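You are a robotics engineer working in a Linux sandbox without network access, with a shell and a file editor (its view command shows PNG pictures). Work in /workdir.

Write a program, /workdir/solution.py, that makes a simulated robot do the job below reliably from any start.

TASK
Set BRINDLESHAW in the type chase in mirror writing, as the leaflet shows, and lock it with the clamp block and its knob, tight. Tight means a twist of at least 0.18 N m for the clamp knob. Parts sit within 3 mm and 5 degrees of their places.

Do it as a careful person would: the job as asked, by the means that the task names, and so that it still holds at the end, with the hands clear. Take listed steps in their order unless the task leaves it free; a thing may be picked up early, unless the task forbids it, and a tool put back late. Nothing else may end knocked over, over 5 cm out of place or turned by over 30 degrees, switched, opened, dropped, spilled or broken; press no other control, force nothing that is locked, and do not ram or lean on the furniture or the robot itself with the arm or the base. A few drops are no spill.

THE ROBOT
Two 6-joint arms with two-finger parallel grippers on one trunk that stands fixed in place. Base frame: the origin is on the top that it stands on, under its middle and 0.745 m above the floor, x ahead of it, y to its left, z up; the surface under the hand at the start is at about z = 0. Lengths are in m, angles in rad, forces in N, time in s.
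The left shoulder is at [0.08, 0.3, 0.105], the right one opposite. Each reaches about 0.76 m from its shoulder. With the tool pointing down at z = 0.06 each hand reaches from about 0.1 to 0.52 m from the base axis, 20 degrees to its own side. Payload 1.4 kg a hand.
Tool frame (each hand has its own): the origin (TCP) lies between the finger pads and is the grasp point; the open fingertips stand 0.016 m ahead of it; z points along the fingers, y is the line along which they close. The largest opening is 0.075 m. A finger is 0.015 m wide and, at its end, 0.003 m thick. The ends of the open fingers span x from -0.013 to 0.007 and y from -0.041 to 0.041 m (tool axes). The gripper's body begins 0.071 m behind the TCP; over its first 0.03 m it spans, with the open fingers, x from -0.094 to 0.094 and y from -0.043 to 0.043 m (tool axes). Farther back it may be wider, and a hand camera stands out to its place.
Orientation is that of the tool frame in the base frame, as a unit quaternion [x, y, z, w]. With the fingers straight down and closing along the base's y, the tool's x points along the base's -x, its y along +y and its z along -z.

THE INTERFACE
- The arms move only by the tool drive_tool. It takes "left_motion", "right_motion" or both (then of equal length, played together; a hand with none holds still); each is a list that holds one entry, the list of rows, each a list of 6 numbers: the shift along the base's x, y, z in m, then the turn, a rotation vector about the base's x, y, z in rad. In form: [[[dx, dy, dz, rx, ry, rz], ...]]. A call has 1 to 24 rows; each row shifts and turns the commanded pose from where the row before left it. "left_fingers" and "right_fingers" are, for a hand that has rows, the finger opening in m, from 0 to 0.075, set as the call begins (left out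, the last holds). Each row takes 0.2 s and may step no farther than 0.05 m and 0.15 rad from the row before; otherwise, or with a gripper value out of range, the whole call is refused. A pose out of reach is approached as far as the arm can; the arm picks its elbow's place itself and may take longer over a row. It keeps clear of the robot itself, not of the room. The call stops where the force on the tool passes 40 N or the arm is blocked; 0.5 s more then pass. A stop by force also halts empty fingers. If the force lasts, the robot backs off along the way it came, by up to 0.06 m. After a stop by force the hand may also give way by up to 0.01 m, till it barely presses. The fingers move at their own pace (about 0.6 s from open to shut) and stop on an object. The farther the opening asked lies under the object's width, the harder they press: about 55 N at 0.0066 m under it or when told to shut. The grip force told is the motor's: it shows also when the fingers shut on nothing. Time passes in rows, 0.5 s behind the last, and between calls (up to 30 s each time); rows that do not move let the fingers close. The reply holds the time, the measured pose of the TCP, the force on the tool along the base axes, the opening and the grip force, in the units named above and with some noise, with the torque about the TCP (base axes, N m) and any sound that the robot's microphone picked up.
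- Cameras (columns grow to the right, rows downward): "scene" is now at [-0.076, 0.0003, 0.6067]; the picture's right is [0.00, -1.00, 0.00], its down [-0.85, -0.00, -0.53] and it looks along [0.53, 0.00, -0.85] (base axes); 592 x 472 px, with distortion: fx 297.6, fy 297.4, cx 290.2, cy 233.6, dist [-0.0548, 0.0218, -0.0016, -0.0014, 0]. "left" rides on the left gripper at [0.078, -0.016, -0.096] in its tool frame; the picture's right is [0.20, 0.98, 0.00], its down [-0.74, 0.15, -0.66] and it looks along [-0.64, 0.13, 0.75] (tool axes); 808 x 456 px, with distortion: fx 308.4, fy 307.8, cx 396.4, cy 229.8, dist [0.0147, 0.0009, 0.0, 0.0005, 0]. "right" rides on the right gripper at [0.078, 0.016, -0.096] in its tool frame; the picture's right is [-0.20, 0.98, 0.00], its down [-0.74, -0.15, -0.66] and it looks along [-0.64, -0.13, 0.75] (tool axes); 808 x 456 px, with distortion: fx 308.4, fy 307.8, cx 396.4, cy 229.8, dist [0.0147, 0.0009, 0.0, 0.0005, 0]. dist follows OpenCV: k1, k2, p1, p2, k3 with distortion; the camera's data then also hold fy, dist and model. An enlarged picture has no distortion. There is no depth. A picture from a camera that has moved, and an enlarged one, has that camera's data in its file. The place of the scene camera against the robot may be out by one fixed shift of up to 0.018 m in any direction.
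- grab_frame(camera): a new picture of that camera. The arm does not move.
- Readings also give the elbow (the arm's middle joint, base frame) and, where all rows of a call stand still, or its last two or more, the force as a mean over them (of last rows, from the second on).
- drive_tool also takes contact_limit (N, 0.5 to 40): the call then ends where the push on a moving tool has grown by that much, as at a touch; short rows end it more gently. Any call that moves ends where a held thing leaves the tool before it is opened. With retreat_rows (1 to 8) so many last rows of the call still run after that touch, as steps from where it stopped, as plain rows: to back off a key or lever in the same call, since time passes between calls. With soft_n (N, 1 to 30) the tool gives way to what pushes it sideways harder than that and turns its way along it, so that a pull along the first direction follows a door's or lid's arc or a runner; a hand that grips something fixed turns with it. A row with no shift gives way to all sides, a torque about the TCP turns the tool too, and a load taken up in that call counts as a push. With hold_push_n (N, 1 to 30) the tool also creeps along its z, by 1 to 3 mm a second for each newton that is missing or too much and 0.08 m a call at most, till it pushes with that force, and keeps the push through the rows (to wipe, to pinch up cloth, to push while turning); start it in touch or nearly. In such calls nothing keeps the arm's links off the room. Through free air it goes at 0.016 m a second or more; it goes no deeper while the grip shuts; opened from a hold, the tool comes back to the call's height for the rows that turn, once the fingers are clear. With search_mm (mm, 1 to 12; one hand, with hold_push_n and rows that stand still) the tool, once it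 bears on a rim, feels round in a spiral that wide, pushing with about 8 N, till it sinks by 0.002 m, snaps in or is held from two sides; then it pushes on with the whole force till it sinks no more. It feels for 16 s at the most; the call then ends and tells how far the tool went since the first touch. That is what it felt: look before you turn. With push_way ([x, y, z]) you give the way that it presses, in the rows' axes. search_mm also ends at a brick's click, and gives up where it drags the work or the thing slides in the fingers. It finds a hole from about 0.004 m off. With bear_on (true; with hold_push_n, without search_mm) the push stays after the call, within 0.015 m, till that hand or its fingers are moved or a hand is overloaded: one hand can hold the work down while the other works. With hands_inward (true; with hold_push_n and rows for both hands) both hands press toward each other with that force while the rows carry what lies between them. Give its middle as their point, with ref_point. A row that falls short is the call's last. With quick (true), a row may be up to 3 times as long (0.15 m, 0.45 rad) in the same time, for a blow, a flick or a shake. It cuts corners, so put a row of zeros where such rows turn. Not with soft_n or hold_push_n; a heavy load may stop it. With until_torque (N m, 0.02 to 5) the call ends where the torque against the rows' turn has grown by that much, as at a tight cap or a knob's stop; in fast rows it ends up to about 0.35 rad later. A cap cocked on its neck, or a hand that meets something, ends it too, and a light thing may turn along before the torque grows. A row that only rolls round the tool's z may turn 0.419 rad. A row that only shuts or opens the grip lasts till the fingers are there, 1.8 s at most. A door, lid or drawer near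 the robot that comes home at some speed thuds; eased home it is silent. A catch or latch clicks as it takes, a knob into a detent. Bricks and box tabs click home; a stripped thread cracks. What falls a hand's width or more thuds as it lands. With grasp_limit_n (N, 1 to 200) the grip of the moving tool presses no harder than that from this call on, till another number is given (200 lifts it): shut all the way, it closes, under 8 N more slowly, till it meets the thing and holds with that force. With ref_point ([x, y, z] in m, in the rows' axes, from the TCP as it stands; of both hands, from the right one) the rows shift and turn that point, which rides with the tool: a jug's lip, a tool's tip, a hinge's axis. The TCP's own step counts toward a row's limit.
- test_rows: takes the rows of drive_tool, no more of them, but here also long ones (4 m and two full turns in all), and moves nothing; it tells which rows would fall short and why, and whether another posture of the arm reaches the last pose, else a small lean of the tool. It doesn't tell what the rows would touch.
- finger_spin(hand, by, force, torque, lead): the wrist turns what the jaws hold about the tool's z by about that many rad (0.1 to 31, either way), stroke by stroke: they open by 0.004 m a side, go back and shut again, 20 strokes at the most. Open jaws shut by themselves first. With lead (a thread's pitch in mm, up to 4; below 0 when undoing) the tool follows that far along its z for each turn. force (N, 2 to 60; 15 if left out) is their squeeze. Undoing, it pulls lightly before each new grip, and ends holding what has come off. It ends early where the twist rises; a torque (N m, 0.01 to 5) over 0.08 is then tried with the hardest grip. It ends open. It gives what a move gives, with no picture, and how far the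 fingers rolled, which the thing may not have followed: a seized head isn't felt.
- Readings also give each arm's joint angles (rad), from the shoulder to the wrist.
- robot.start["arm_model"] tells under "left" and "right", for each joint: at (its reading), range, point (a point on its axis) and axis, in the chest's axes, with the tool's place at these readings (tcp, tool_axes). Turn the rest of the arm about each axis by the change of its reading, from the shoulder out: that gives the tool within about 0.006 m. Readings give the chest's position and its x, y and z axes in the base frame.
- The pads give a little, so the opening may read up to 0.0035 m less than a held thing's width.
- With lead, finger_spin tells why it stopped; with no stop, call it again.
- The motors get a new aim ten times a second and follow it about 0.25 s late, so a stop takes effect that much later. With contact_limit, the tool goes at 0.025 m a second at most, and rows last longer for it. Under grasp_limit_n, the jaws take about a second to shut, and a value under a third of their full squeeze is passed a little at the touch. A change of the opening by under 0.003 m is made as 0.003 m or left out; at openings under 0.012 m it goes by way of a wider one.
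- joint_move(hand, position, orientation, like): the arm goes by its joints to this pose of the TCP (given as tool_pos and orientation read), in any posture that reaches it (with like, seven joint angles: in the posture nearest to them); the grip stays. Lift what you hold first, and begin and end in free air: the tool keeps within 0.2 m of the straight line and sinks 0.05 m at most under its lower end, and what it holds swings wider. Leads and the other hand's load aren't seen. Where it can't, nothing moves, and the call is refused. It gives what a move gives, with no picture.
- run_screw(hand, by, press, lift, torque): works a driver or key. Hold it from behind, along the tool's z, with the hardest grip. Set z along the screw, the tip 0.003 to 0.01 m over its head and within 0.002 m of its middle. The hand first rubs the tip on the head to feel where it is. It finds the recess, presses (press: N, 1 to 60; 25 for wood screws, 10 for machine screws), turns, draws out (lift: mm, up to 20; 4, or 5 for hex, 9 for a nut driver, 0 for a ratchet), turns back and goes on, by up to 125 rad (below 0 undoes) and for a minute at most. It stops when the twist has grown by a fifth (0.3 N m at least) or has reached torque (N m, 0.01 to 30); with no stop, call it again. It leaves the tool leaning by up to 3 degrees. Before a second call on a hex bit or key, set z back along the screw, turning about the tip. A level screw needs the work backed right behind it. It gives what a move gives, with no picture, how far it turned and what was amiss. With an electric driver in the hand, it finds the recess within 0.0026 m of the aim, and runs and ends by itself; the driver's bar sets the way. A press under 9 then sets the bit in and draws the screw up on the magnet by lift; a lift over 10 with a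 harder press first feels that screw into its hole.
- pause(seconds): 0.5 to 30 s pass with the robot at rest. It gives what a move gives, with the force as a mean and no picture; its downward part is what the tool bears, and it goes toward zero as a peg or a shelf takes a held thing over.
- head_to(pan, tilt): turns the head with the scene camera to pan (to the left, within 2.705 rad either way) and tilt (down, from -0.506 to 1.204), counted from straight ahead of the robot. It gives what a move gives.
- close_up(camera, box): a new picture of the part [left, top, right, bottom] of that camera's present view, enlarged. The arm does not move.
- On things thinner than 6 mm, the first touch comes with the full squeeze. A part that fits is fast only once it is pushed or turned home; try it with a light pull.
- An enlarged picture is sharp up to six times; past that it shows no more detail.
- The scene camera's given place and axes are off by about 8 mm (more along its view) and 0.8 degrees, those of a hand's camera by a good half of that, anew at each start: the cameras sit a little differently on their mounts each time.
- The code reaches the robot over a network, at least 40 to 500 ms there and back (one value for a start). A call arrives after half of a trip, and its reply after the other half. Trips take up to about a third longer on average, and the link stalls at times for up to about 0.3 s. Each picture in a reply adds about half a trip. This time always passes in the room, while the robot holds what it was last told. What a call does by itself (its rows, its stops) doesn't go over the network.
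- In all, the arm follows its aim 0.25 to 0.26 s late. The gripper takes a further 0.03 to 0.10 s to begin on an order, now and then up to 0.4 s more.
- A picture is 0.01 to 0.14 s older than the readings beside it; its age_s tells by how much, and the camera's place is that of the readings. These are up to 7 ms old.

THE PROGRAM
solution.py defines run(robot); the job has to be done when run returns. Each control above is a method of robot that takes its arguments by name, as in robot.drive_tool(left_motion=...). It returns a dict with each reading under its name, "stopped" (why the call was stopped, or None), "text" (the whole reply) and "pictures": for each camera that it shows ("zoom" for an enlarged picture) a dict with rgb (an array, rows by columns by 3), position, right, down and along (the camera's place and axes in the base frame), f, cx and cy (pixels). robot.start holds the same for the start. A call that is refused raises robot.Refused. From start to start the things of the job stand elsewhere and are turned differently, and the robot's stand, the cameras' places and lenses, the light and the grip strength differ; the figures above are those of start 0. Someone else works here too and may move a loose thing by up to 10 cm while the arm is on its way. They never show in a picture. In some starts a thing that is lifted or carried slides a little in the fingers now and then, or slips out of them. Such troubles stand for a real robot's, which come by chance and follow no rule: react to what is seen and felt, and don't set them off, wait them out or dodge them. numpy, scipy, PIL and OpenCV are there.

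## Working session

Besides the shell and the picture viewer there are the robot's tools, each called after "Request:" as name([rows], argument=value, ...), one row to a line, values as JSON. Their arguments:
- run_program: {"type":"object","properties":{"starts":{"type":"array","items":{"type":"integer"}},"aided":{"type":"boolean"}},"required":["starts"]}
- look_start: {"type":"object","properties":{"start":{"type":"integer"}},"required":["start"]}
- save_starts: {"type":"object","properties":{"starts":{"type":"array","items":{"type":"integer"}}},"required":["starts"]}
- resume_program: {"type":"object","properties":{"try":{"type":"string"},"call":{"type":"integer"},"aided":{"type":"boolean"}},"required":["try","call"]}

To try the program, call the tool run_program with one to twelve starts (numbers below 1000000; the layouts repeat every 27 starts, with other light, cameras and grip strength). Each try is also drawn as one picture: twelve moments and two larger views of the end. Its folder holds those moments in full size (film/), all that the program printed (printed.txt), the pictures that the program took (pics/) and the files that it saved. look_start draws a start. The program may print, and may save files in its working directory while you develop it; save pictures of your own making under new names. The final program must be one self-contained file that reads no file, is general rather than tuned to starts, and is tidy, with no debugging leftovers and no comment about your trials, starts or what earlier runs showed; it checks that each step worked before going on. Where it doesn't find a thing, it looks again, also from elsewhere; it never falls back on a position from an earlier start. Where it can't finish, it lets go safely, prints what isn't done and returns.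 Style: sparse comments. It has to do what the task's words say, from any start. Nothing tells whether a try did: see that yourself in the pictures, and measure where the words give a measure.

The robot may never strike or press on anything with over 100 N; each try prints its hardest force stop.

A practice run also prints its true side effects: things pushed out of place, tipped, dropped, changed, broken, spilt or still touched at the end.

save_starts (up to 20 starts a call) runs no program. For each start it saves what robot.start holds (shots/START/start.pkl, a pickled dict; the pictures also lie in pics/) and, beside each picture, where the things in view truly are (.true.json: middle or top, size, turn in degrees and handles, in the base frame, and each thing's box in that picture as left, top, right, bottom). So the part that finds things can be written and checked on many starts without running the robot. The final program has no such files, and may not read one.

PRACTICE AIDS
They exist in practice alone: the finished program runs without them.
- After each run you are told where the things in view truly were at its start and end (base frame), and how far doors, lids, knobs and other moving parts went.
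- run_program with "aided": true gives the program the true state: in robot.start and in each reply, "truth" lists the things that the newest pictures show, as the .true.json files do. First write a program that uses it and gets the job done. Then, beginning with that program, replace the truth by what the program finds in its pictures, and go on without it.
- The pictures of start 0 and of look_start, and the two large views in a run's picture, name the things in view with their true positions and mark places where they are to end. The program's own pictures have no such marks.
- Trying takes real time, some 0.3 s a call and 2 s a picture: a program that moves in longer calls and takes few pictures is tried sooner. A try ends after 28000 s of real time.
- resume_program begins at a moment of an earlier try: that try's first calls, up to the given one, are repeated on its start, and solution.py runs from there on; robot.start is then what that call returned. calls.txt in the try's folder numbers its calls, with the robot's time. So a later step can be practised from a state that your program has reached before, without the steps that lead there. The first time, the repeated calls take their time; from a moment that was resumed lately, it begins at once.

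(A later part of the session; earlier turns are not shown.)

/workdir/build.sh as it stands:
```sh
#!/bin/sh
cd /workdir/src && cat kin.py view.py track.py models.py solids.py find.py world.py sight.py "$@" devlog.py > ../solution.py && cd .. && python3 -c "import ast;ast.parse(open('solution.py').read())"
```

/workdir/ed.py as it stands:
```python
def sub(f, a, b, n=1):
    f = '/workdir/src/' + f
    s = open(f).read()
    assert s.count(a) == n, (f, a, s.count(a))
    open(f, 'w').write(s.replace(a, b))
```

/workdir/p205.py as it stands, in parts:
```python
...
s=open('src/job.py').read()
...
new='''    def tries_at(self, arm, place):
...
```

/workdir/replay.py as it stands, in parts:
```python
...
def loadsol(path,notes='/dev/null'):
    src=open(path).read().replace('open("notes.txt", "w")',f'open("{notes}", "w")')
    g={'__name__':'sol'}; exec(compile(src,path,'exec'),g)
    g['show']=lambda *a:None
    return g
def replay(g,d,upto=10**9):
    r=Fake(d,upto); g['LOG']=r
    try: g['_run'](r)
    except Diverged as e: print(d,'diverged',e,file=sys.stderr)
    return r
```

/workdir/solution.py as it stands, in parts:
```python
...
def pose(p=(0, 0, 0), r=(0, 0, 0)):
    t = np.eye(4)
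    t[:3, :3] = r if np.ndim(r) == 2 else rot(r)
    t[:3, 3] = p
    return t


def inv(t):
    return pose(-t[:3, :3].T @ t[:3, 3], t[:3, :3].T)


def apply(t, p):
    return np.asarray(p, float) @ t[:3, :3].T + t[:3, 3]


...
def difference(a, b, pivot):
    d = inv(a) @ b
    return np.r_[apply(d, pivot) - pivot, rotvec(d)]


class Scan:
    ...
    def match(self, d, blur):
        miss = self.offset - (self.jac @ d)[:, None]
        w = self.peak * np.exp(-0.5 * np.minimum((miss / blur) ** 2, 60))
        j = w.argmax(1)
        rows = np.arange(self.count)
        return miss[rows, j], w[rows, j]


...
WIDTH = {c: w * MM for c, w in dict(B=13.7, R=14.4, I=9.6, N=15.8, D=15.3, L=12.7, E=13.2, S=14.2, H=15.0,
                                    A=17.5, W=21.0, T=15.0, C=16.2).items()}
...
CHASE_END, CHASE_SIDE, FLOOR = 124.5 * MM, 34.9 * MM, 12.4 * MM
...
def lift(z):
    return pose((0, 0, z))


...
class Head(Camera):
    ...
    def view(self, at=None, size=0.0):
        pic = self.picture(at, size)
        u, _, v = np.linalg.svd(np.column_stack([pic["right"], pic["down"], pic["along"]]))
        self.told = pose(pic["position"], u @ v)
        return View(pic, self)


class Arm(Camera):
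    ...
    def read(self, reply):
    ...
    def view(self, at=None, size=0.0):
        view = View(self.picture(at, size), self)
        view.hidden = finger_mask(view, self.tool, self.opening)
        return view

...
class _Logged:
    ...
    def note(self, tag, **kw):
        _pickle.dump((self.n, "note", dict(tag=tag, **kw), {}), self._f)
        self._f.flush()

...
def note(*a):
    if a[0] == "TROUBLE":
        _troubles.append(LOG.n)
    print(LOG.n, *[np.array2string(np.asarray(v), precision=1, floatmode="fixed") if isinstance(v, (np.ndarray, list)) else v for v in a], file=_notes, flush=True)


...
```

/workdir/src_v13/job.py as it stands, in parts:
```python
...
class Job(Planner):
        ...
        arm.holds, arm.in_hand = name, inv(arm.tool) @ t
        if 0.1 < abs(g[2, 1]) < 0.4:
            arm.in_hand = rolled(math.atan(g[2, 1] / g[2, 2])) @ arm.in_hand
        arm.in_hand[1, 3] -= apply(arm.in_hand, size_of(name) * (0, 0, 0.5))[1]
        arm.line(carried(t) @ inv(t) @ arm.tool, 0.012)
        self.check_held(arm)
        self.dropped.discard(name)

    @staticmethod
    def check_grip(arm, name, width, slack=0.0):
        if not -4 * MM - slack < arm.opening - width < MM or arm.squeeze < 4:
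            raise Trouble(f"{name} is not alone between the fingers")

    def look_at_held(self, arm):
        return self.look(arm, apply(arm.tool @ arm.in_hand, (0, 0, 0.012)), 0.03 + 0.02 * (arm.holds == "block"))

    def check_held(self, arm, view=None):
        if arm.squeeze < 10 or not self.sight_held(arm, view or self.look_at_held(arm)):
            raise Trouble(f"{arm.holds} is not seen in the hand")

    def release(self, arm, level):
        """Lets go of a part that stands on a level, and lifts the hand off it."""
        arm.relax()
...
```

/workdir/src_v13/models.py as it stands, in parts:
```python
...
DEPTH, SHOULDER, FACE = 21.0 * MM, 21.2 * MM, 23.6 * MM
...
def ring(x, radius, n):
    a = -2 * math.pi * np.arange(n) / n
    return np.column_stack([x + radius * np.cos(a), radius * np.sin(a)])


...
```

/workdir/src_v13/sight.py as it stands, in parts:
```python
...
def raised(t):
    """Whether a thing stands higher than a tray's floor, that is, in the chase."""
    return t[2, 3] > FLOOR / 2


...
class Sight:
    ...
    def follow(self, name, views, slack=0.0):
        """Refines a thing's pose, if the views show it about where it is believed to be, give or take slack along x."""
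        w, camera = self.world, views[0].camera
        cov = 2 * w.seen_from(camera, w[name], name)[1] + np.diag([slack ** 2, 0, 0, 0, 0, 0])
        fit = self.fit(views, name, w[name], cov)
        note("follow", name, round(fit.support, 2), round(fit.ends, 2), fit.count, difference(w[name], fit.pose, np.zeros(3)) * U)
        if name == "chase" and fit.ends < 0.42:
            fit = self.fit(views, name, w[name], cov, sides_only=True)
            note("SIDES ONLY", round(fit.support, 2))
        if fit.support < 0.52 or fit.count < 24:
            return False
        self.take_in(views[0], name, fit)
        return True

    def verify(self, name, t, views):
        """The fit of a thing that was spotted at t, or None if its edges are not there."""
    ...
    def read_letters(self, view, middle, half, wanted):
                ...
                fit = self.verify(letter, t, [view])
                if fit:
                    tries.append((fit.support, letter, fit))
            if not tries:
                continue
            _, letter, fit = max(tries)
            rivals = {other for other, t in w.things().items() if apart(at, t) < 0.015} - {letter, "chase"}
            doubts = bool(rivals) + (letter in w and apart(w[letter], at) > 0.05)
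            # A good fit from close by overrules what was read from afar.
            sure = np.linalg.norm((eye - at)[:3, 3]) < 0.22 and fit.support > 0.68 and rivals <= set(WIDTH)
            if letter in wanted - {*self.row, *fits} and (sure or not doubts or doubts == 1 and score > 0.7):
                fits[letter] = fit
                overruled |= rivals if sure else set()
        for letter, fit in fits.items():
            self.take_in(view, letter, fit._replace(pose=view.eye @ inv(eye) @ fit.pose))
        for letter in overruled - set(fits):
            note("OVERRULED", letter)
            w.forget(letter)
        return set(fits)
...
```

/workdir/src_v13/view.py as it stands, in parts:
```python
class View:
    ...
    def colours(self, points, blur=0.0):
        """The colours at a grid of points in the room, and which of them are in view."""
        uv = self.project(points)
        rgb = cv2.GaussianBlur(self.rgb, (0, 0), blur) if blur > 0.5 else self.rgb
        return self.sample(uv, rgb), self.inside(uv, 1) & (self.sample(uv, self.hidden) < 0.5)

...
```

```bash
cd /workdir && cat an26.py && grep -n "CHANNEL_END\|^WIDTH\|STUD_X\|HOLE_X\|^BLOCK" src/models.py | head; grep -E " SET |misjudged" runs/049_start277/notes.txt runs/049_start286/notes.txt | cut -c1-120 | sed 's/runs.049_//'
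```

```text
# true places of the parts in the chase at the end of runs
import sys
exec(open('dev.py').read())
WORD="BRINDLESHAW"
def design(name):
    if name=='block': return STUD_X-HOLE_X
    if name=='knob': return STUD_X
    k=WORD.index(name); return CHANNEL_END-0.0003*(k+1)-sum(WIDTH[c] for c in WORD[:k])-WIDTH[name]/2
for d in sorted(glob.glob(sys.argv[1]+'*'),key=lambda s:int(s.split('start')[1])):
    T={}; Z={}
    for n,name,args,r in load(d):
        tr={short(t['name']):t for t in r.get('truth') or []}
        if 'chase' in tr: C=tpose(tr['chase'])
        for k,t in tr.items(): T[k]=tpose(t)
    C=T['chase']; s=''
    for p in [*WORD,'block','knob']:
        if p in T:
            t=inv(C)@T[p]; e=(t[0,3]-design(p))*1e3
            s+=f" {p[0]}{e:+.1f}" if abs(e)<9 and abs(t[1,3])<0.01 else f" {p[0]} -- "
            if abs(e)<9 and p!='knob' and abs(math.atan2(t[1,0],t[0,0]))>0.05: s+='(%.0f)'%math.degrees(math.atan2(t[1,0],t[0,0]))
    print(d[-7:],s,'knob z %.0f'%(T['knob'][2,3]*1e3) if 'knob' in T else '')
5:WIDTH = {c: w * MM for c, w in dict(B=13.7, R=14.4, I=9.6, N=15.8, D=15.3, L=12.7, E=13.2, S=14.2, H=15.0,
29:WALL_TOP, WALL_OUT, WALL_IN, BEVEL, CHANNEL_END = 22.4 * MM, 23.07 * MM, 10.95 * MM, 1.2 * MM, 113.42 * MM
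30:STUD_X, STUD_TOP, STUD_R = -97.5 * MM, 39.75 * MM, 3.0 * MM
31:BLOCK, HOLE_X, HOLE_R = np.array([60.0, 21.0, 20.7]) * MM, -15.05 * MM, 3.65 * MM
32:BLOCK_SIDE = tuple((x * MM, z * MM) for x, z in ((-30, 0), (-30, 20.7), (30, 20.7), (30, 8.7), (26, 0)))
198:    return np.vstack([e, loop(ring(HOLE_X, HOLE_R, 20)[::-1 if above else 1], BLOCK[2] * above, 1, (-1, 0, 0))])
235:    return np.vstack([post_edges(STUD_X, STUD_R * 0.95, low + MM, STUD_TOP - MM, eye, 1.5 * MM),
236:                      loop(ring(STUD_X, 2 * MM, 10), STUD_TOP, 1, ANY)])
247:            rim(CHANNEL_END + BEVEL, WALL_IN + BEVEL, WALL_TOP, ANY, True),
248:            rim(CHANNEL_END, WALL_IN, WALL_TOP - BEVEL, DARKER, True))
start277/notes.txt:106 misjudged -0.3
start277/notes.txt:106 SET B [ 0.5 -0.4 -0.3  0.0 -0.1  0.4]
start277/notes.txt:184 misjudged -0.1
start277/notes.txt:184 SET R [-0.1 -0.2 -0.7  0.1  0.1  0.8]
start277/notes.txt:244 misjudged 0.6
start277/notes.txt:244 SET I [ 0.1 -0.1 -0.6  0.3  0.1  0.4]
start277/notes.txt:314 misjudged 1.3
start277/notes.txt:314 SET N [-0.6  0.5 -1.0  0.4  0.2  0.2]
start277/notes.txt:349 misjudged 1.6
start277/notes.txt:349 SET D [-0.7  0.5 -0.8  0.3  0.1  0.3]
start277/notes.txt:390 misjudged -0.3
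start277/notes.txt:390 SET L [-0.5  0.5 -0.6  0.3  0.1 -0.5]
start277/notes.txt:423 misjudged -0.5
start277/notes.txt:423 SET E [-0.4  0.5 -0.3  0.6  0.2  1.7]
start277/notes.txt:451 misjudged -1.3
start277/notes.txt:451 SET S [-0.5 -0.1 -0.2  0.5  0.1 -0.3]
start277/notes.txt:494 misjudged 0.3
start277/notes.txt:494 SET H [ 0.5  0.1 -0.5  0.6  0.3  0.2]
start277/notes.txt:588 misjudged -0.1
start277/notes.txt:588 SET A [-0.0  0.1 -0.1  0.6  0.2  0.6]
start277/notes.txt:615 misjudged 0.3
start277/notes.txt:615 SET W [ 0.6  0.2 -0.2  0.6  0.2  0.2]
start277/notes.txt:651 SET block [1.5 0.5 1.0 0.4 0.5 0.0]
start277/notes.txt:680 SET knob [ 0.2  0.4  5.9  0.5  0.1 22.8]
start286/notes.txt:98 misjudged -1.2
start286/notes.txt:98 SET B [-1.5  0.1 -0.3  0.2  0.3 -0.4]
start286/notes.txt:134 misjudged 0.8
start286/notes.txt:134 SET R [ 0.4  0.1 -0.3  0.4  0.3  0.2]
start286/notes.txt:173 misjudged 0.3
start286/notes.txt:173 SET I [-0.4  0.0 -0.2  0.4  0.2  0.8]
start286/notes.txt:202 misjudged -2.3
start286/notes.txt:202 SET N [-1.0  0.2 -0.0  0.4 -0.2  0.4]
start286/notes.txt:255 misjudged -0.4
start286/notes.txt:255 SET D [ 0.0  0.4  0.3  0.5  0.3 -0.2]
start286/notes.txt:309 misjudged 0.3
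start286/notes.txt:309 SET L [ 0.1  0.4 -0.1  0.5  0.2  0.1]
start286/notes.txt:363 misjudged 0.0
start286/notes.txt:363 SET E [-0.0  0.3  0.1  0.6  0.1 -0.1]
start286/notes.txt:407 misjudged 0.5
start286/notes.txt:407 SET S [0.2 0.5 0.2 0.7 0.2 0.2]
start286/notes.txt:445 misjudged 1.5
start286/notes.txt:445 SET H [-0.2  2.8 -0.2  0.7  0.2  0.3]
start286/notes.txt:489 misjudged 2.3
start286/notes.txt:489 SET H [ 0.0  4.0 -0.1  0.7  0.2 -0.2]
start286/notes.txt:540 misjudged 2.5
start286/notes.txt:540 SET H [-0.8 -2.9 -0.6  0.7  0.2 -0.3]
start286/notes.txt:574 misjudged 2.7
start286/notes.txt:574 SET H [-0.0  0.5 -0.4  0.7  0.3 -0.1]
start286/notes.txt:610 misjudged -0.2
start286/notes.txt:610 SET A [-0.8 -0.1 -0.4  0.6  0.1  0.2]
start286/notes.txt:665 misjudged 3.1
start286/notes.txt:665 SET W [ 0.0  0.5 -0.4  0.7  0.3  0.4]
start286/notes.txt:695 SET block [ 2.0  0.1  1.0  0.8 -0.1 -0.1]
start286/notes.txt:730 SET knob [  1.6   1.2   5.8   0.5  -1.0 149.0]
```

View /workdir/runs/049_start277/film.png

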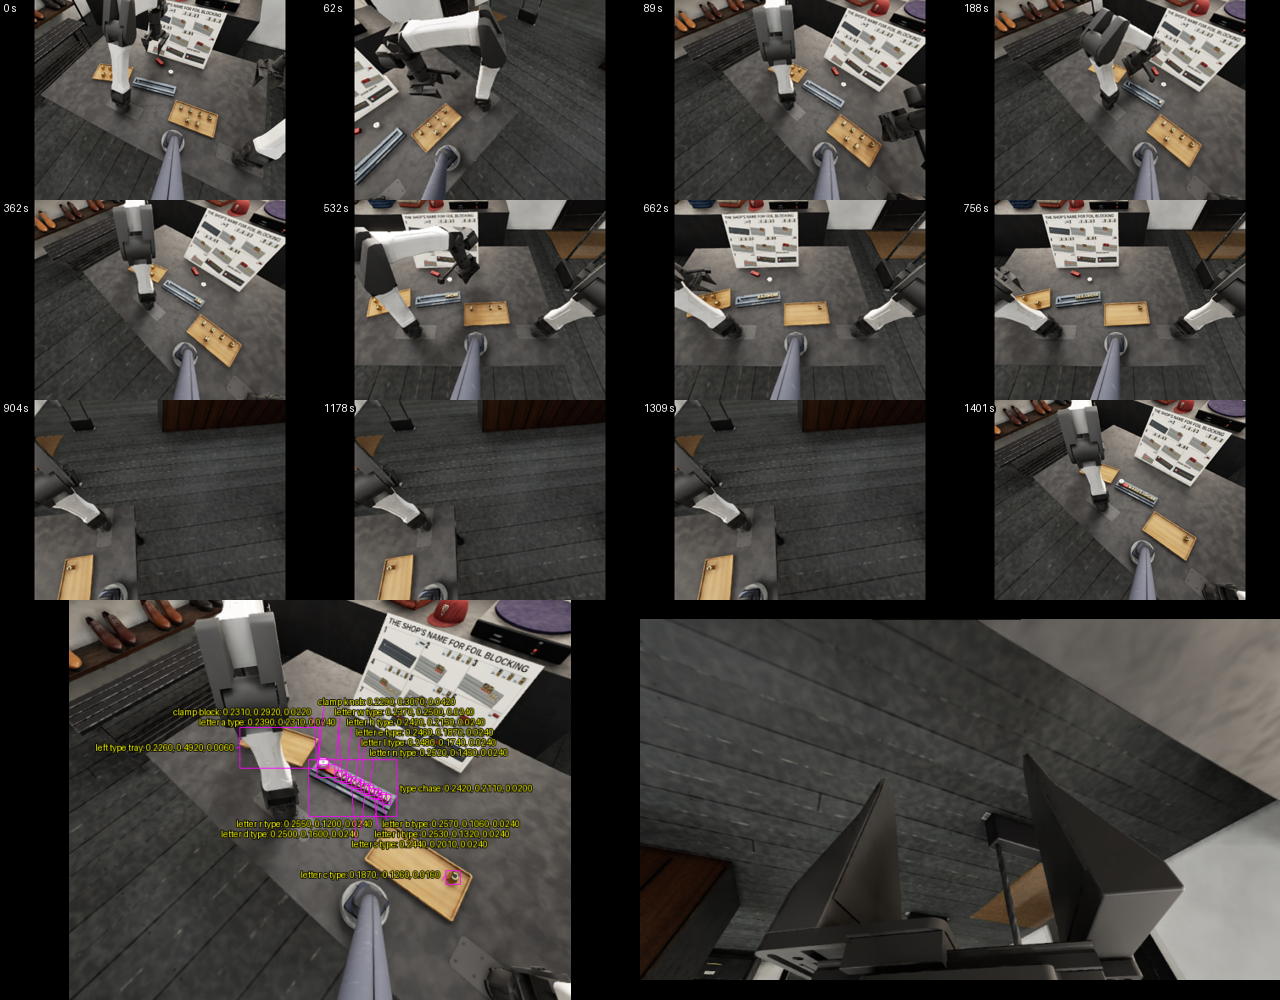

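```bash
cd /workdir && awk '$1>=408 && $1<=492' runs/049_start286/notes.txt | grep -vE "settle|route|slide" | cut -c1-150 | head -90; ls runs/049_start286/ | grep -E "fit_04(4[0-9]|8[5-9])"
```

```text
409 verify right H 0.86 0.84 115 [-0.2 -0.4  0.1 -0.3  0.3 -0.1]
409 verify right I 0.18 0.21 96 [ 0.6  0.8 -0.3  0.0 -0.0  0.1]
409 verify right L 0.15 0.17 103 [-0.3  0.2  0.4  0.2  0.0  3.9]
409    truth H [-2.0 -3.0 -0.0 -0.4] 
412 follow H 0.81 0.75 113 [-1.2 -0.5  1.1 -0.7  0.4  0.3]
412    truth H [-2.1 -2.9 -0.0 -0.2] 
414 follow H 0.8 0.75 113 [-0.2  0.2  0.5 -0.4  0.1  0.1]
414    truth H [-2.1 -2.8 -0.0 -0.2] 
415 at grasp [-0.4 -0.5 -1.9  0.2 -0.0  0.0] [ 1.3 -5.1 -2.8  0.8  0.2 -4.3]
416 gripped 0.02 49.0
418 held H 1 0.7 77 [ 0.2 -0.2  1.1 -0.1  1.3  0.3]
418 grip low, front 11.0 2.1
421 follow chase 0.87 0.78 363 [-0.7  0.6  0.4 -0.1  0.3 -0.1]
421    truth chase [-0.9 -0.8 -0.0 -0.4] 
422 held H 1 0.74 78 [-1.0  0.4 -1.5  0.4 -0.6 -0.1]
422 grip low, front 12.4 1.2
425 held H 1 0.81 77 [-0.1 -0.1 -0.2 -0.5 -0.3  0.1]
425 follow chase 0.84 0.76 325 [-0.5 -0.4 -0.2 -0.0  0.1  0.2]
425    truth chase [-0.9 -0.8 -0.0 -0.4] 
425 IN CHASE [-5.5  0.8 15.7] [ 0.2 -0.7  0.2]
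431 held H 1 0.8 50 [-1.1  0.3 -0.6  0.3  1.1  0.1]
431 follow chase 0.84 0.68 281 [ 0.2  0.4  0.4  0.0 -0.0 -0.2]
431    truth chase [-0.9 -0.8 -0.0 -0.4] 
431 IN CHASE [-2.5  0.7  0.3] [ 0.9  1.6 -0.4]
436 held H 1 0.83 50 [-1.1  0.3 -0.8  0.2  0.6 -0.0]
436 follow chase 0.82 0.68 281 [-0.2 -0.2  0.2 -0.1  0.0 -0.0]
436    truth chase [-0.9 -0.8 -0.0 -0.4] 
436 IN CHASE [-3.9  0.9 -0.1] [ 0.6  0.8 -0.9]
445 follow chase 0.83 0.72 465 [-0.0  0.7 -0.1  0.1  0.1 -0.2]
445    truth chase [-0.9 -0.8 -0.0 -0.4] 
445 follow H 0.57 0.7 84 [ 3.4  1.6 -1.0  0.0  0.3  0.1]
445    truth H [-2.3  2.5  0.2 -0.1] 
445 misjudged 1.5
445 SET H [-0.2  2.8 -0.2  0.7  0.2  0.3]
445 direct H right 0.05 [3.1 0.0 0.0]
447 follow H 0.93 0.93 84 [-1.3 -2.9 -0.4 -0.4  0.6  0.6]
447    truth H [-2.5  2.2  0.2  0.2] 
450 follow H 0.86 0.87 84 [-2.0 -0.5 -1.7 -0.0  0.8  0.1]
450    truth H [-2.7  2.2 -0.1  0.2] 
452 follow H 0.87 0.9 84 [-1.5  0.0 -1.2  0.1  1.0 -0.0]
452    truth H [-2.8  2.2 -0.2  0.2] 
453 at grasp [ 0.1  0.1 -0.3 -0.1 -0.2 -0.1] [ 1.6 -2.5 -2.0 -0.2  1.2 -5.1]
454 gripped 0.02 49.1
456 held H 1 0.74 74 [ 0.7 -0.1  0.7 -0.7 -0.8 -0.2]
456 grip low, front 11.2 2.2
459 follow chase 0.86 0.75 346 [ 0.4  1.2  0.8  0.2 -0.1  0.1]
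459    truth chase [-0.8 -0.8  0.1 -0.4] 
460 held H 1 0.75 73 [ 0.1 -0.0  0.1 -0.1  0.1 -0.1]
460 grip low, front 11.1 2.3
463 held H 1 0.86 73 [ 0.3 -0.2  0.3 -0.4 -0.1  0.2]
463 follow chase 0.83 0.7 274 [ 0.3  0.2  0.0  0.0 -0.0 -0.0]
463    truth chase [-0.8 -0.8  0.1 -0.4] 
463 IN CHASE [-6.6  0.2 15.3] [ 0.7 -1.4  0.8]
468 held H 1 0.87 49 [-1.1  0.2 -0.6  0.2  1.5  0.1]
468 follow chase 0.83 0.72 227 [ 2.3  0.5  0.6  0.0 -0.3 -0.1]
468    truth chase [-0.8 -0.9  0.1 -0.4] 
468 IN CHASE [-3.7  0.1  1.1] [1.2 1.7 0.2]
472 held H 1 0.74 58 [-0.6  0.1 -0.5  0.1  0.5  0.1]
472 follow chase 0.84 0.64 222 [ 0.5  0.4 -0.3 -0.0  0.1 -0.0]
472    truth chase [-0.8 -0.8  0.1 -0.4] 
472 IN CHASE [-3.9  0.6 -0.6] [ 0.6  1.0 -0.2]
477 held H 1 0.75 58 [-0.5  0.1 -0.5  0.0  0.4  0.0]
477 follow chase 0.85 0.64 223 [ 0.3 -0.2  0.1 -0.1  0.0  0.1]
477    truth chase [-0.8 -0.8  0.1 -0.4] 
477 IN CHASE [-4.0  0.6 -0.4] [-0.9 -0.1 -1.6]
482 held H 1 0.75 58 [-0.4  0.1 -0.4  0.1  0.4  0.0]
482 follow chase 0.85 0.62 222 [ 0.8  0.9  0.1  0.1 -0.0 -0.1]
482    truth chase [-0.8 -0.8  0.1 -0.4] 
482 IN CHASE [-4.5  0.9 -0.8] [ 0.1 -0.2  0.6]
489 follow chase 0.83 0.74 476 [-0.2  0.6  0.2  0.1  0.1 -0.0]
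489    truth chase [-0.8 -0.8  0.1 -0.4] 
489 follow H 0.59 0.69 84 [ 4.0  3.7 -0.3  0.0  0.3 -0.5]
489    truth H [-2.0  3.7  0.3 -0.6] 
489 misjudged 2.3
489 SET H [ 0.0  4.0 -0.1  0.7  0.2 -0.2]
489 direct H right 0.3 [3.1 0.0 0.0]
491 follow H 0.93 0.93 84 [-0.8 -2.9 -0.7 -0.4  0.5  0.2]
491    truth H [-2.1  3.4  0.3 -0.5] 
fit_0445_H_0.jpg
fit_0445_chase_0.jpg
fit_0445_chase_1.jpg
fit_0447_H_0.jpg
fit_0489_H_0.jpg
fit_0489_chase_0.jpg
fit_0489_chase_1.jpg
```

```bash
cd /workdir && python3 - <<'E'
from PIL import Image
d='runs/049_start286/'
ims=[Image.open(d+f) for f in ('fit_0431_H_0.jpg','fit_0445_H_0.jpg','fit_0445_chase_0.jpg','fit_0447_H_0.jpg')]
W=Image.new('RGB',(1616,912))
for k,i in enumerate(ims): W.paste(i.resize((808,456)),(808*(k%2),456*(k//2)))
W.save('m.png')
E
grep -h "follow [A-Z] " runs/049_*/notes.txt | awk '{print $4}' | sort -n | awk '{a[NR]=$1} END{print a[1],a[int(NR*0.02)],a[int(NR*0.05)],a[int(NR*0.1)],a[int(NR/2)]}'; grep -h " SET [A-Z] " runs/04[5-9]_*/notes.txt | sed 's/\[/ /;s/\]//' | awk '{y=$5<0?-$5:$5; n++; if(y>1.2)a++; if(y>2)b++} END{print n,a,b}'
```

```text
0.02 0.59 0.73 0.78 0.86
485 5 5
```

View /workdir/m.png

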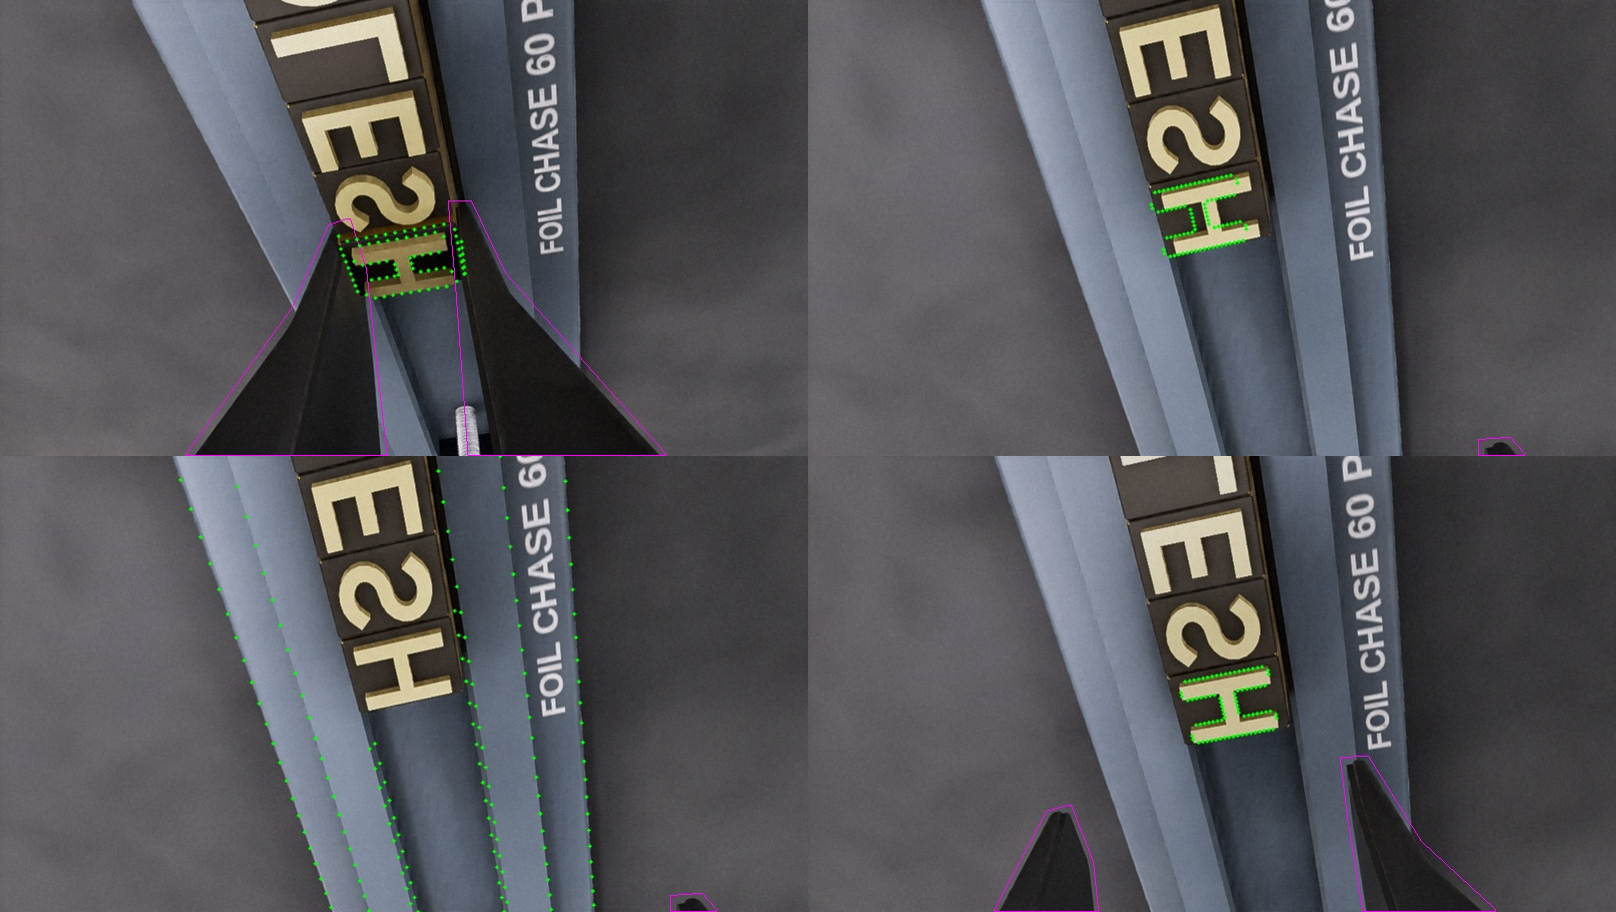

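```bash
cd /workdir && cat src/track.py; grep -E " follow [A-Z] " runs/04[5-9]_*/notes.txt | awk '$4<0.7' | sed 's/runs.//;s/.notes.txt//' | cut -c1-110 | head -50
```

```text
# Edge samples are rows of (point, tangent, colour change to the tangent's left; zeros for any change).
def edge(a, b, step, change=(0, 0, 0), trim=0.0008):
    a, b = np.asarray(a, float), np.asarray(b, float)
    length = np.linalg.norm(b - a)
    n = max(int((length - 2 * trim) / step), 0) + 1
    way = (b - a) / length
    s = (np.arange(n) + 0.5) / n * (length - 2 * trim) + trim
    return np.column_stack([a + s[:, None] * way, np.tile(np.r_[way, change], (n, 1))])


def shadowed(points, eye, boxes):
    hit = np.zeros(len(points), bool)
    for frame, low, high in boxes:
        back = inv(frame)
        p = apply(back, points)
        d = apply(back, eye) - p
        d[np.abs(d) < 1e-9] = 1e-9
        a, b = (np.asarray(low) - p) / d, (np.asarray(high) - p) / d
        near, far = np.minimum(a, b).max(1), np.maximum(a, b).min(1)
        hit |= (near < far) & (far > 0) & (far < 1)
    return hit


def shifted(t, d, pivot):
    """The pose t after a small shift and turn d, in its own axes and about pivot."""
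    m = rot(d[3:])
    return t @ pose(d[:3] + pivot - m @ pivot, m)


def difference(a, b, pivot):
    d = inv(a) @ b
    return np.r_[apply(d, pivot) - pivot, rotvec(d)]


class Scan:
    """Edge strength across each model edge, and how the edges move with the pose."""
    STEP, GRAIN = 0.5, 0.06

    def __init__(self, view, model, t, pivot, cov, widest):
        seen = inv(view.eye) @ t
        e = model(inv(seen)[:3, 3])
        p = apply(seen, e[:, :3])
        uv = view.pixels(p)
        keep = view.inside(uv, 4) & (p[:, 2] > 0.03)
        if keep.any():
            keep &= view.sample(uv[None], view.hidden)[0] < 0.5
        e, p, uv = e[keep], p[keep], uv[keep]
        self.count, self.crosswise = len(e), np.abs(e[:, 3]) < 0.9
        if not self.count:
            return
        grad = np.stack([view.pixels(p + 1e-5 * seen[:3, k]) - uv for k in range(3)], -1) / 1e-5
        along = np.einsum("nik,nk->ni", grad, e[:, 3:6])
        along /= np.linalg.norm(along, axis=1, keepdims=True) + 1e-9
        self.normal = np.column_stack([along[:, 1], -along[:, 0]])
        g = np.einsum("ni,nik->nk", self.normal, grad)
        self.jac = np.column_stack([g, np.cross(e[:, :3] - pivot, g)])
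        self.scale = np.median(np.linalg.norm(g, axis=1))
        spread = np.sqrt(np.einsum("ni,ij,nj->n", self.jac, cov, self.jac))
        self.half = int(np.clip(3 * np.percentile(spread, 97), 3, widest) / self.STEP) + 4
        s = np.arange(-self.half, self.half + 1) * self.STEP
        line = uv[:, None] + self.normal[:, None] * s[:, None]
        colour = sum(view.sample(line + along[:, None] * k, view.root) for k in (-1.5, 0, 1.5)) / 3
        change = gaussian_filter1d(colour, 1.6, axis=1, order=1, mode="nearest") / self.STEP
        signed = np.maximum(np.einsum("nsc,nc->ns", change, e[:, 6:9]), 0)
        strength = np.where(e[:, 6:9].any(1)[:, None], signed, np.linalg.norm(change, axis=2) / 1.7)
        shown = view.inside(line, 2) & (view.sample(line, view.hidden) < 0.5)
        a, b, c = strength[:, :-2], strength[:, 1:-1], strength[:, 2:]
        self.peak = np.where((b > a) & (b >= c) & shown[:, 1:-1], b * b / (b * b + self.GRAIN ** 2), 0)
        self.peak[self.peak < 0.25] = 0
        self.offset = s[1:-1] + self.STEP * 0.5 * (a - c) / np.minimum(a - 2 * b + c, -1e-6)
        self.peak *= np.sqrt(b / (maximum_filter1d(b, 11, axis=1) + 1e-6))

    def field(self, blur):
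        s = (np.arange(self.peak.shape[1]) - self.half + 1) * self.STEP
        out = np.zeros_like(self.peak)
        rows = np.arange(self.count)
        for j in np.argsort(-self.peak, axis=1)[:, :8].T:
            bump = np.exp(-0.5 * ((s - self.offset[rows, j][:, None]) / blur) ** 2)
            out = np.maximum(out, self.peak[rows, j][:, None] * bump)
        return out

    def score(self, field, d):
        j = np.rint(d @ self.jac.T / self.STEP).astype(int) + self.half - 1
        return field[np.arange(self.count), np.clip(j, 0, field.shape[1] - 1)].sum(1)

    def match(self, d, blur):
        miss = self.offset - (self.jac @ d)[:, None]
        w = self.peak * np.exp(-0.5 * np.minimum((miss / blur) ** 2, 60))
        j = w.argmax(1)
        rows = np.arange(self.count)
        return miss[rows, j], w[rows, j]


# Support is the share of the edges that were found; ends is that share of those which cross the model's x.
Fit = namedtuple("Fit", "pose info pull support ends count")


def track(views, model, t, cov, pivot=(0, 0, 0), widest=30, rounds=3):
    """Fits a model's edges to pictures, from the pose t with covariance cov."""
    pivot = np.asarray(pivot, float)
    rng = np.random.default_rng(0)
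    first, prior, open_cov = t, np.linalg.inv(cov), cov
    for turn in range(rounds):
        scans = [s for s in (Scan(v, model, t, pivot, open_cov, widest) for v in views) if s.count]
        count = sum(s.count for s in scans)
        if count < 8:
            return Fit(first, np.zeros((6, 6)), np.zeros(6), 0.0, 0.0, count)
        gone = difference(first, t, pivot)
        worth = min(1.0, 40 / count)
        best, cloud = np.zeros(6), open_cov
        for _ in range(7):
            spread = np.median(np.concatenate([np.einsum("ni,ij,nj->n", s.jac, cloud, s.jac) for s in scans])) ** 0.5
            if spread < 0.7:
                break
            d = best + rng.standard_normal((700, 6)) @ np.linalg.cholesky(cloud).T
            d[0] = best
            value = worth * sum(s.score(s.field(max(0.9, 0.35 * spread)), d) for s in scans)
            value -= 0.15 * np.einsum("ni,ij,nj->n", d + gone, prior, d + gone)
            top = d[np.argsort(-value)[:30]]
            best = top[:4].mean(0)
            cloud = 0.85 * (top - best).T @ (top - best) / len(top) + 0.1 * cloud
        if turn < rounds - 1:
            fields = [s.field(1.0) for s in scans]
            steps = np.linspace(-3, 3, 121)[:, None]
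            for way in np.diag(np.sqrt(np.diag(open_cov))):
                d = best + steps * way
                value = worth * sum(s.score(f, d) for s, f in zip(scans, fields))
                best = d[np.argmax(value - 0.15 * np.einsum("ni,ij,nj->n", d + gone, prior, d + gone))]
        for blur in (2.0, 1.5, 1.2, 1.0, 0.8, 0.8):
            info, pull = np.zeros((6, 6)), np.zeros(6)
            for s in scans:
                miss, w = s.match(best, blur)
                info += (s.jac.T * w) @ s.jac * worth / 0.25
                pull += s.jac.T @ (w * miss) * worth / 0.25
            best = best + np.linalg.solve(info + prior, pull - prior @ (best + gone))
        t = shifted(t, best, pivot)
        open_cov = np.linalg.inv(info / 300 + prior) + 0.15 * np.diag(np.diag(cov)) * (turn == 0)
    found = np.concatenate([s.match(best, math.hypot(0.8, 0.15 * MM * s.scale))[1] for s in scans])
    ends = found[np.concatenate([s.crosswise for s in scans])]
    return Fit(t, info, prior @ difference(first, t, pivot), found.mean(), ends.sum() / max(len(ends), 8), count)
045_start254:111 follow R 0.69 0.76 112 [-0.6  1.5 -0.1 -0.2  0.3 -0.4]
046_start255:125 follow R 0.68 0.72 113 [-0.2  0.2 -0.1 -0.2  0.3  0.3]
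047_start258:329 follow L 0.66 0.67 96 [ 2.0 -0.4  0.2  0.0  0.6  0.3]
048_start267:140 follow R 0.02 0.03 114 [-9.0  5.9  0.2 -0.0  0.2  0.2]
048_start267:150 follow R 0.01 0.01 116 [-0.6  1.1  0.1  0.1  0.1  0.0]
048_start267:236 follow I 0.14 0.14 92 [-4.3  6.1 -4.8 -0.6  0.4 -1.4]
048_start269:92 follow B 0.69 0.71 118 [ 1.1 -0.9  0.8 -0.3 -0.1  0.6]
048_start269:95 follow B 0.69 0.71 118 [ 0.4  0.2 -0.6 -0.1  0.1  0.2]
048_start271:74 follow B 0.04 0.03 105 [ 2.6  3.1  0.4  0.5 -0.3 -0.2]
049_start274:140 follow B 0.12 0.1 116 [-0.7 -2.9 -0.6 -0.4  0.1  0.2]
049_start275:398 follow H 0.65 0.75 84 [ 3.9 -2.4  0.4  0.1  0.5 -0.1]
049_start286:445 follow H 0.57 0.7 84 [ 3.4  1.6 -1.0  0.0  0.3  0.1]
049_start286:489 follow H 0.59 0.69 84 [ 4.0  3.7 -0.3  0.0  0.3 -0.5]
049_start286:534 follow H 0.52 0.57 84 [ 5.4 -8.5 -0.0 -0.0  0.3 -2.1]
049_start286:537 follow H 0.48 0.51 86 [ 5.1 -8.7 -0.7 -0.0  0.4 -1.6]
049_start286:540 follow H 0.62 0.69 84 [ 4.6 -2.8 -1.2  0.0  0.2 -0.7]
049_start288:70 follow B 0.06 0.07 118 [-3.2 -0.9  1.3 -0.2  0.4 -0.1]
049_start288:75 follow B 0.02 0.02 117 [ 0.1 -0.1 -0.0 -0.0 -0.0 -0.0]
049_start296:398 follow H 0.61 0.7 84 [ 5.2 -4.0  0.1  0.0  0.7 -0.9]
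```

```bash
cd /workdir && python3 - <<'E'
from ed import sub
sub('sight.py','''            note("SIDES ONLY", round(fit.support, 2))
''','''            note("SIDES ONLY", round(fit.support, 2))
        if name in WIDTH and "chase" in w and raised(w[name]) and fit.support < 0.72:
            # A fit may slide sideways along the strokes of a letter; the letter, in the channel, cannot.
            in_channel = w["chase"] @ pose(((inv(w["chase"]) @ fit.pose)[0, 3], 0, FLOOR))
            fit = max(fit, self.fit(views, name, in_channel, cov / 16), key=lambda fit: fit.support)
            note("IN CHANNEL", round(fit.support, 2), difference(in_channel, fit.pose, np.zeros(3)) * U)
''')
E
./build.sh plan.py job.py && cp solution.py sol_dev050.py && cat > an126.py <<'E'
import sys
from replay import *
g=loadsol('sol_dev050.py','/tmp/n_%s.txt'%sys.argv[1][-3:]); replay(g,sys.argv[1],int(sys.argv[2]))
E
(python3 an126.py runs/049_start286 446 & python3 an126.py runs/049_start296 399 ; wait) 2>&1 | tail -3; tail -8 /tmp/n_286.txt | cut -c1-120; tail -8 /tmp/n_296.txt | cut -c1-120
python3 - <<'E'
import glob,re,collections,numpy as np
D=collections.defaultdict(list)
for f in glob.glob('/workdir/runs/04[5-9]_*/notes.txt'):
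    L=open(f).read().split('\n')
    for i,l in enumerate(L):
        if ' misjudged ' in l:
            for k in range(i-1,i-5,-1):
                m=re.match(r'\d+ follow ([A-Z]) \S+ \S+ \d+ \[\s*(\S+)\s+(\S+)',L[k])
                if m: D[m[1]].append(float(m[2])); break
for c in 'BRINDLESHAW': print(c,len(D[c]),np.percentile(D[c],[0,10,50,90,100]).round(1))
E
```

```text
runs/049_start296 diverged end
runs/049_start286 diverged end
445 IN CHANNEL 0.91 [ 0.6  0.2 -0.1  0.0  0.0  0.5]
445    truth H [-2.2  0.2  0.3 -0.1] 
445 misjudged 1.6
445 SET H [-0.1  0.4 -0.1  0.6  0.2  0.3]
445 direct A left 0.61 [0.0 2.8 0.0]
445 route right 0 24 [np.float64(0.092), np.float64(0.078)]
446 STOPPED the arm did not follow [-1755.7    26.9  -311.5   296.0     9.7   619.7]
446 TROUBLE Stopped('the arm did not follow')
398 IN CHANNEL 0.9 [ 0.5  0.2  0.0 -0.0  0.0  0.3]
398    truth H [-0.5  1.4  0.6 -0.2] 
398 misjudged 2.6
398 SET H [ 1.2  0.3 -0.8  0.2 -0.3  0.2]
398 direct A left 1.22 [0.0 2.8 0.0]
398 route right 0 35 [np.float64(0.065), np.float64(0.078)]
399 STOPPED the arm did not follow [-1803.5   151.5  -377.8   226.6   -50.3   804.3]
399 TROUBLE Stopped('the arm did not follow')
B 44 [-2.9 -2.1 -0.4  1.   2.6]
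R 44 [-2.1 -1.5  0.2  1.7  2.8]
I 43 [-4.5 -2.   1.1  2.6  3.2]
N 43 [-2.9 -0.9  1.3  3.6  4.3]
D 43 [-2.6 -1.1  0.6  2.3  3.6]
L 43 [-2.4 -1.2  0.8  2.7  4. ]
E 43 [-2.  -1.2 -0.2  0.7  2.9]
S 43 [-2.5 -1.6 -0.1  1.3  2.3]
H 48 [-1.7 -0.8  1.2  3.7  5.2]
A 43 [-0.8 -0.5  0.4  1.8  2.4]
W 48 [-4.7 -0.5  0.6  3.   4.5]
```

```bash
cd /workdir && awk '$1>=70 && $1<=70' runs/049_start277/notes.txt | cut -c1-110; awk '$1>=245 && $1<=272' runs/049_start277/notes.txt | grep -vE "settle|truth" | cut -c1-110 | head -50; awk '$1==101 || $1==136' runs/049_start286/notes.txt | cut -c1-110; python3 - <<'E'
from PIL import Image
ims=[Image.open(f) for f in ('runs/049_start277/fit_0070_A_0.jpg','runs/049_start286/fit_0101_I_0.jpg')]
W=Image.new('RGB',(1616,456))
for k,i in enumerate(ims): W.paste(i.resize((808,456)),(808*(k%2),456*(k//2)))
W.save('m.png')
E
```

```text
70 verify right B 0.85 0.83 116 [-0.6 -0.2  0.4 -0.6  0.2  2.1]
70 verify right A 0.69 0.68 105 [-3.7 -1.1 -0.5 -0.4 -0.3 16.3]
70    truth B [ 1.8 -1.8 -0.0 -0.5] 
70 MOVED 321064 A
70    truth A [ 521.3 -211.9   -0.1  -13.9] WRONG
70 OVERRULED N
246 route left 0 22 [np.float64(0.073), np.float64(0.135)]
248 FALLEN left N2 0.38 51 [298.7 359.6   9.8] [-15.7   4.2  94.2]
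249 TROUBLE Trouble('N0 is not where it was')
256 FALLEN left N0 0.42 133 [209.5 377.9   1.4] [  1.2   0.5 -73.9]
264 verify scene N 0.94 0.94 118 [-0.1 -0.0  0.2 -0.1  0.0  2.4]
264 NEW N
266 direct N right 0.64 [ 3.1 -0.0 -0.5]
266 route left 0 22 [np.float64(0.122), np.float64(0.073)]
267 route right 0 32 [np.float64(0.073), np.float64(0.051)]
270 verify right N 0.8 0.78 111 [ 1.1  0.1  1.0 -0.8 -0.2  2.8]
270 OVERRULED A
272 follow N 0.8 0.77 99 [-0.6 -0.6 -0.2  0.2  0.2  0.1]
101 verify right R 0.86 0.85 114 [-0.6 -0.4 -0.6 -0.5  0.1 -0.2]
101 verify right I 0.17 0.2 96 [ 0.8  0.3 -0.7 -0.0  0.0 -2.9]
101 verify right L 0.15 0.18 103 [-0.1 -0.8  0.3  0.0 -0.0 -7.7]
101 verify right I 0.69 0.7 89 [-4.1 -0.3 -1.5 -0.5 -0.2 -0.6]
101 verify right I 0.17 0.19 96 [ 0.7  1.5 -0.2  0.1  0.1 -0.7]
101 verify right L 0.17 0.2 103 [-0.2 -0.2 -0.7 -0.1  0.0 -7.3]
101    truth R [-2.3  0.8 -0.0 -0.6] 
101 MOVED 7390 I
101    truth I [22.0 52.9 -0.1 -0.9] WRONG
101 OVERRULED H
136 verify right H 0.88 0.86 115 [-0.1  0.2  0.6 -0.3  0.4  0.2]
136 verify right I 0.18 0.2 96 [0.4 0.1 0.2 0.0 0.1 1.9]
136 verify right L 0.16 0.18 103 [ 0.4  0.4  0.9  0.0  0.0 -7.2]
136 verify right L 0.47 0.36 93 [ 1.1  0.5  1.2  0.0  0.1 -7.2]
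136 NEW H
136    truth H [-3.9 -2.2  0.0 -0.3] 
136 OVERRULED I
```

View /workdir/m.png

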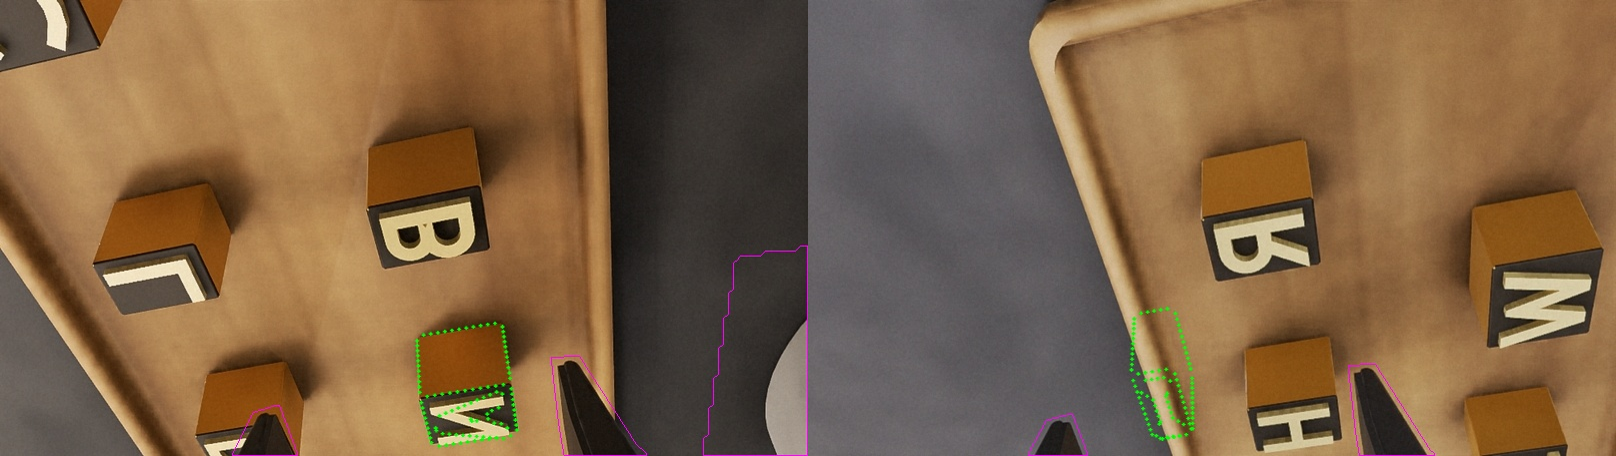

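```bash
cd /workdir && grep -n "def colours" -A10 src/view.py; grep -n "def ring" -A4 src/models.py; python3 - <<'E'
from ed import sub
sub('sight.py','''            # A good fit from close by overrules what was read from afar.
            sure = np.linalg.norm((eye - at)[:3, 3]) < 0.22 and fit.support > 0.68 and rivals <= set(WIDTH)
''','''            # A good fit from close by, with the whole face in view, overrules what was read from afar.
            sure = (np.linalg.norm((eye - at)[:3, 3]) < 0.22 and fit.support > 0.68 and rivals <= set(WIDTH)
                    and self.around(view, at @ lift(FACE), 0.013)[1].all())
''')
sub('sight.py','''    @staticmethod
    def wood_around(view, t, radius):
        rgb, seen = view.colours(apply(t, np.column_stack([ring(0, radius, 36), np.zeros(36)]))[None])
''','''    @staticmethod
    def around(view, t, radius):
        return view.colours(apply(t, np.column_stack([ring(0, radius, 36), np.zeros(36)]))[None])

    def wood_around(self, view, t, radius):
        rgb, seen = self.around(view, t, radius)
''')
E
./build.sh plan.py job.py && cp solution.py sol_dev050.py && (python3 an126.py runs/049_start277 71 & python3 an126.py runs/049_start286 102 ; wait) 2>&1 | tail -3; grep -E "^70 " /tmp/n_277.txt | cut -c1-120;  grep -E "^101 " /tmp/n_286.txt | cut -c1-120
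```

```text
47:    def colours(self, points, blur=0.0):
48-        """The colours at a grid of points in the room, and which of them are in view."""
49-        uv = self.project(points)
50-        rgb = cv2.GaussianBlur(self.rgb, (0, 0), blur) if blur > 0.5 else self.rgb
51-        return self.sample(uv, rgb), self.inside(uv, 1) & (self.sample(uv, self.hidden) < 0.5)
52-
53-    def hide(self, solids):
54-        uv = np.stack(np.meshgrid(np.arange(2, self.w, 5), np.arange(2, self.h, 5)), -1)
55-        hit = shadowed(self.on_level(uv, 0.02), self.eye[:3, 3], solids).reshape(uv.shape[:2])
56-        self.hidden = np.maximum(self.hidden, cv2.resize(hit.astype(np.float32), (self.w, self.h)))
87:def ring(x, radius, n):
88-    a = -2 * math.pi * np.arange(n) / n
89-    return np.column_stack([x + radius * np.cos(a), radius * np.sin(a)])
90-
91-
runs/049_start286 diverged end
runs/049_start277 diverged end
70 verify right B 0.85 0.83 116 [-0.6 -0.2  0.4 -0.6  0.2  2.1]
70 verify right A 0.69 0.68 105 [-3.7 -1.1 -0.5 -0.4 -0.3 16.3]
70    truth B [ 1.8 -1.8 -0.0 -0.5] 
70 MOVED 321064 A
70    truth A [ 521.3 -211.9   -0.1  -13.9] WRONG
70 OVERRULED N
101 verify right R 0.86 0.85 114 [-0.6 -0.4 -0.6 -0.5  0.1 -0.2]
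101 verify right I 0.17 0.2 96 [ 0.8  0.3 -0.7 -0.0  0.0 -2.9]
101 verify right L 0.15 0.18 103 [-0.1 -0.8  0.3  0.0 -0.0 -7.7]
101 verify right I 0.69 0.7 89 [-4.1 -0.3 -1.5 -0.5 -0.2 -0.6]
101 verify right I 0.17 0.19 96 [ 0.7  1.5 -0.2  0.1  0.1 -0.7]
101 verify right L 0.17 0.2 103 [-0.2 -0.2 -0.7 -0.1  0.0 -7.3]
101    truth R [-2.3  0.8 -0.0 -0.6] 
101 MOVED 7390 I
101    truth I [22.0 52.9 -0.1 -0.9] WRONG
101 OVERRULED H
```

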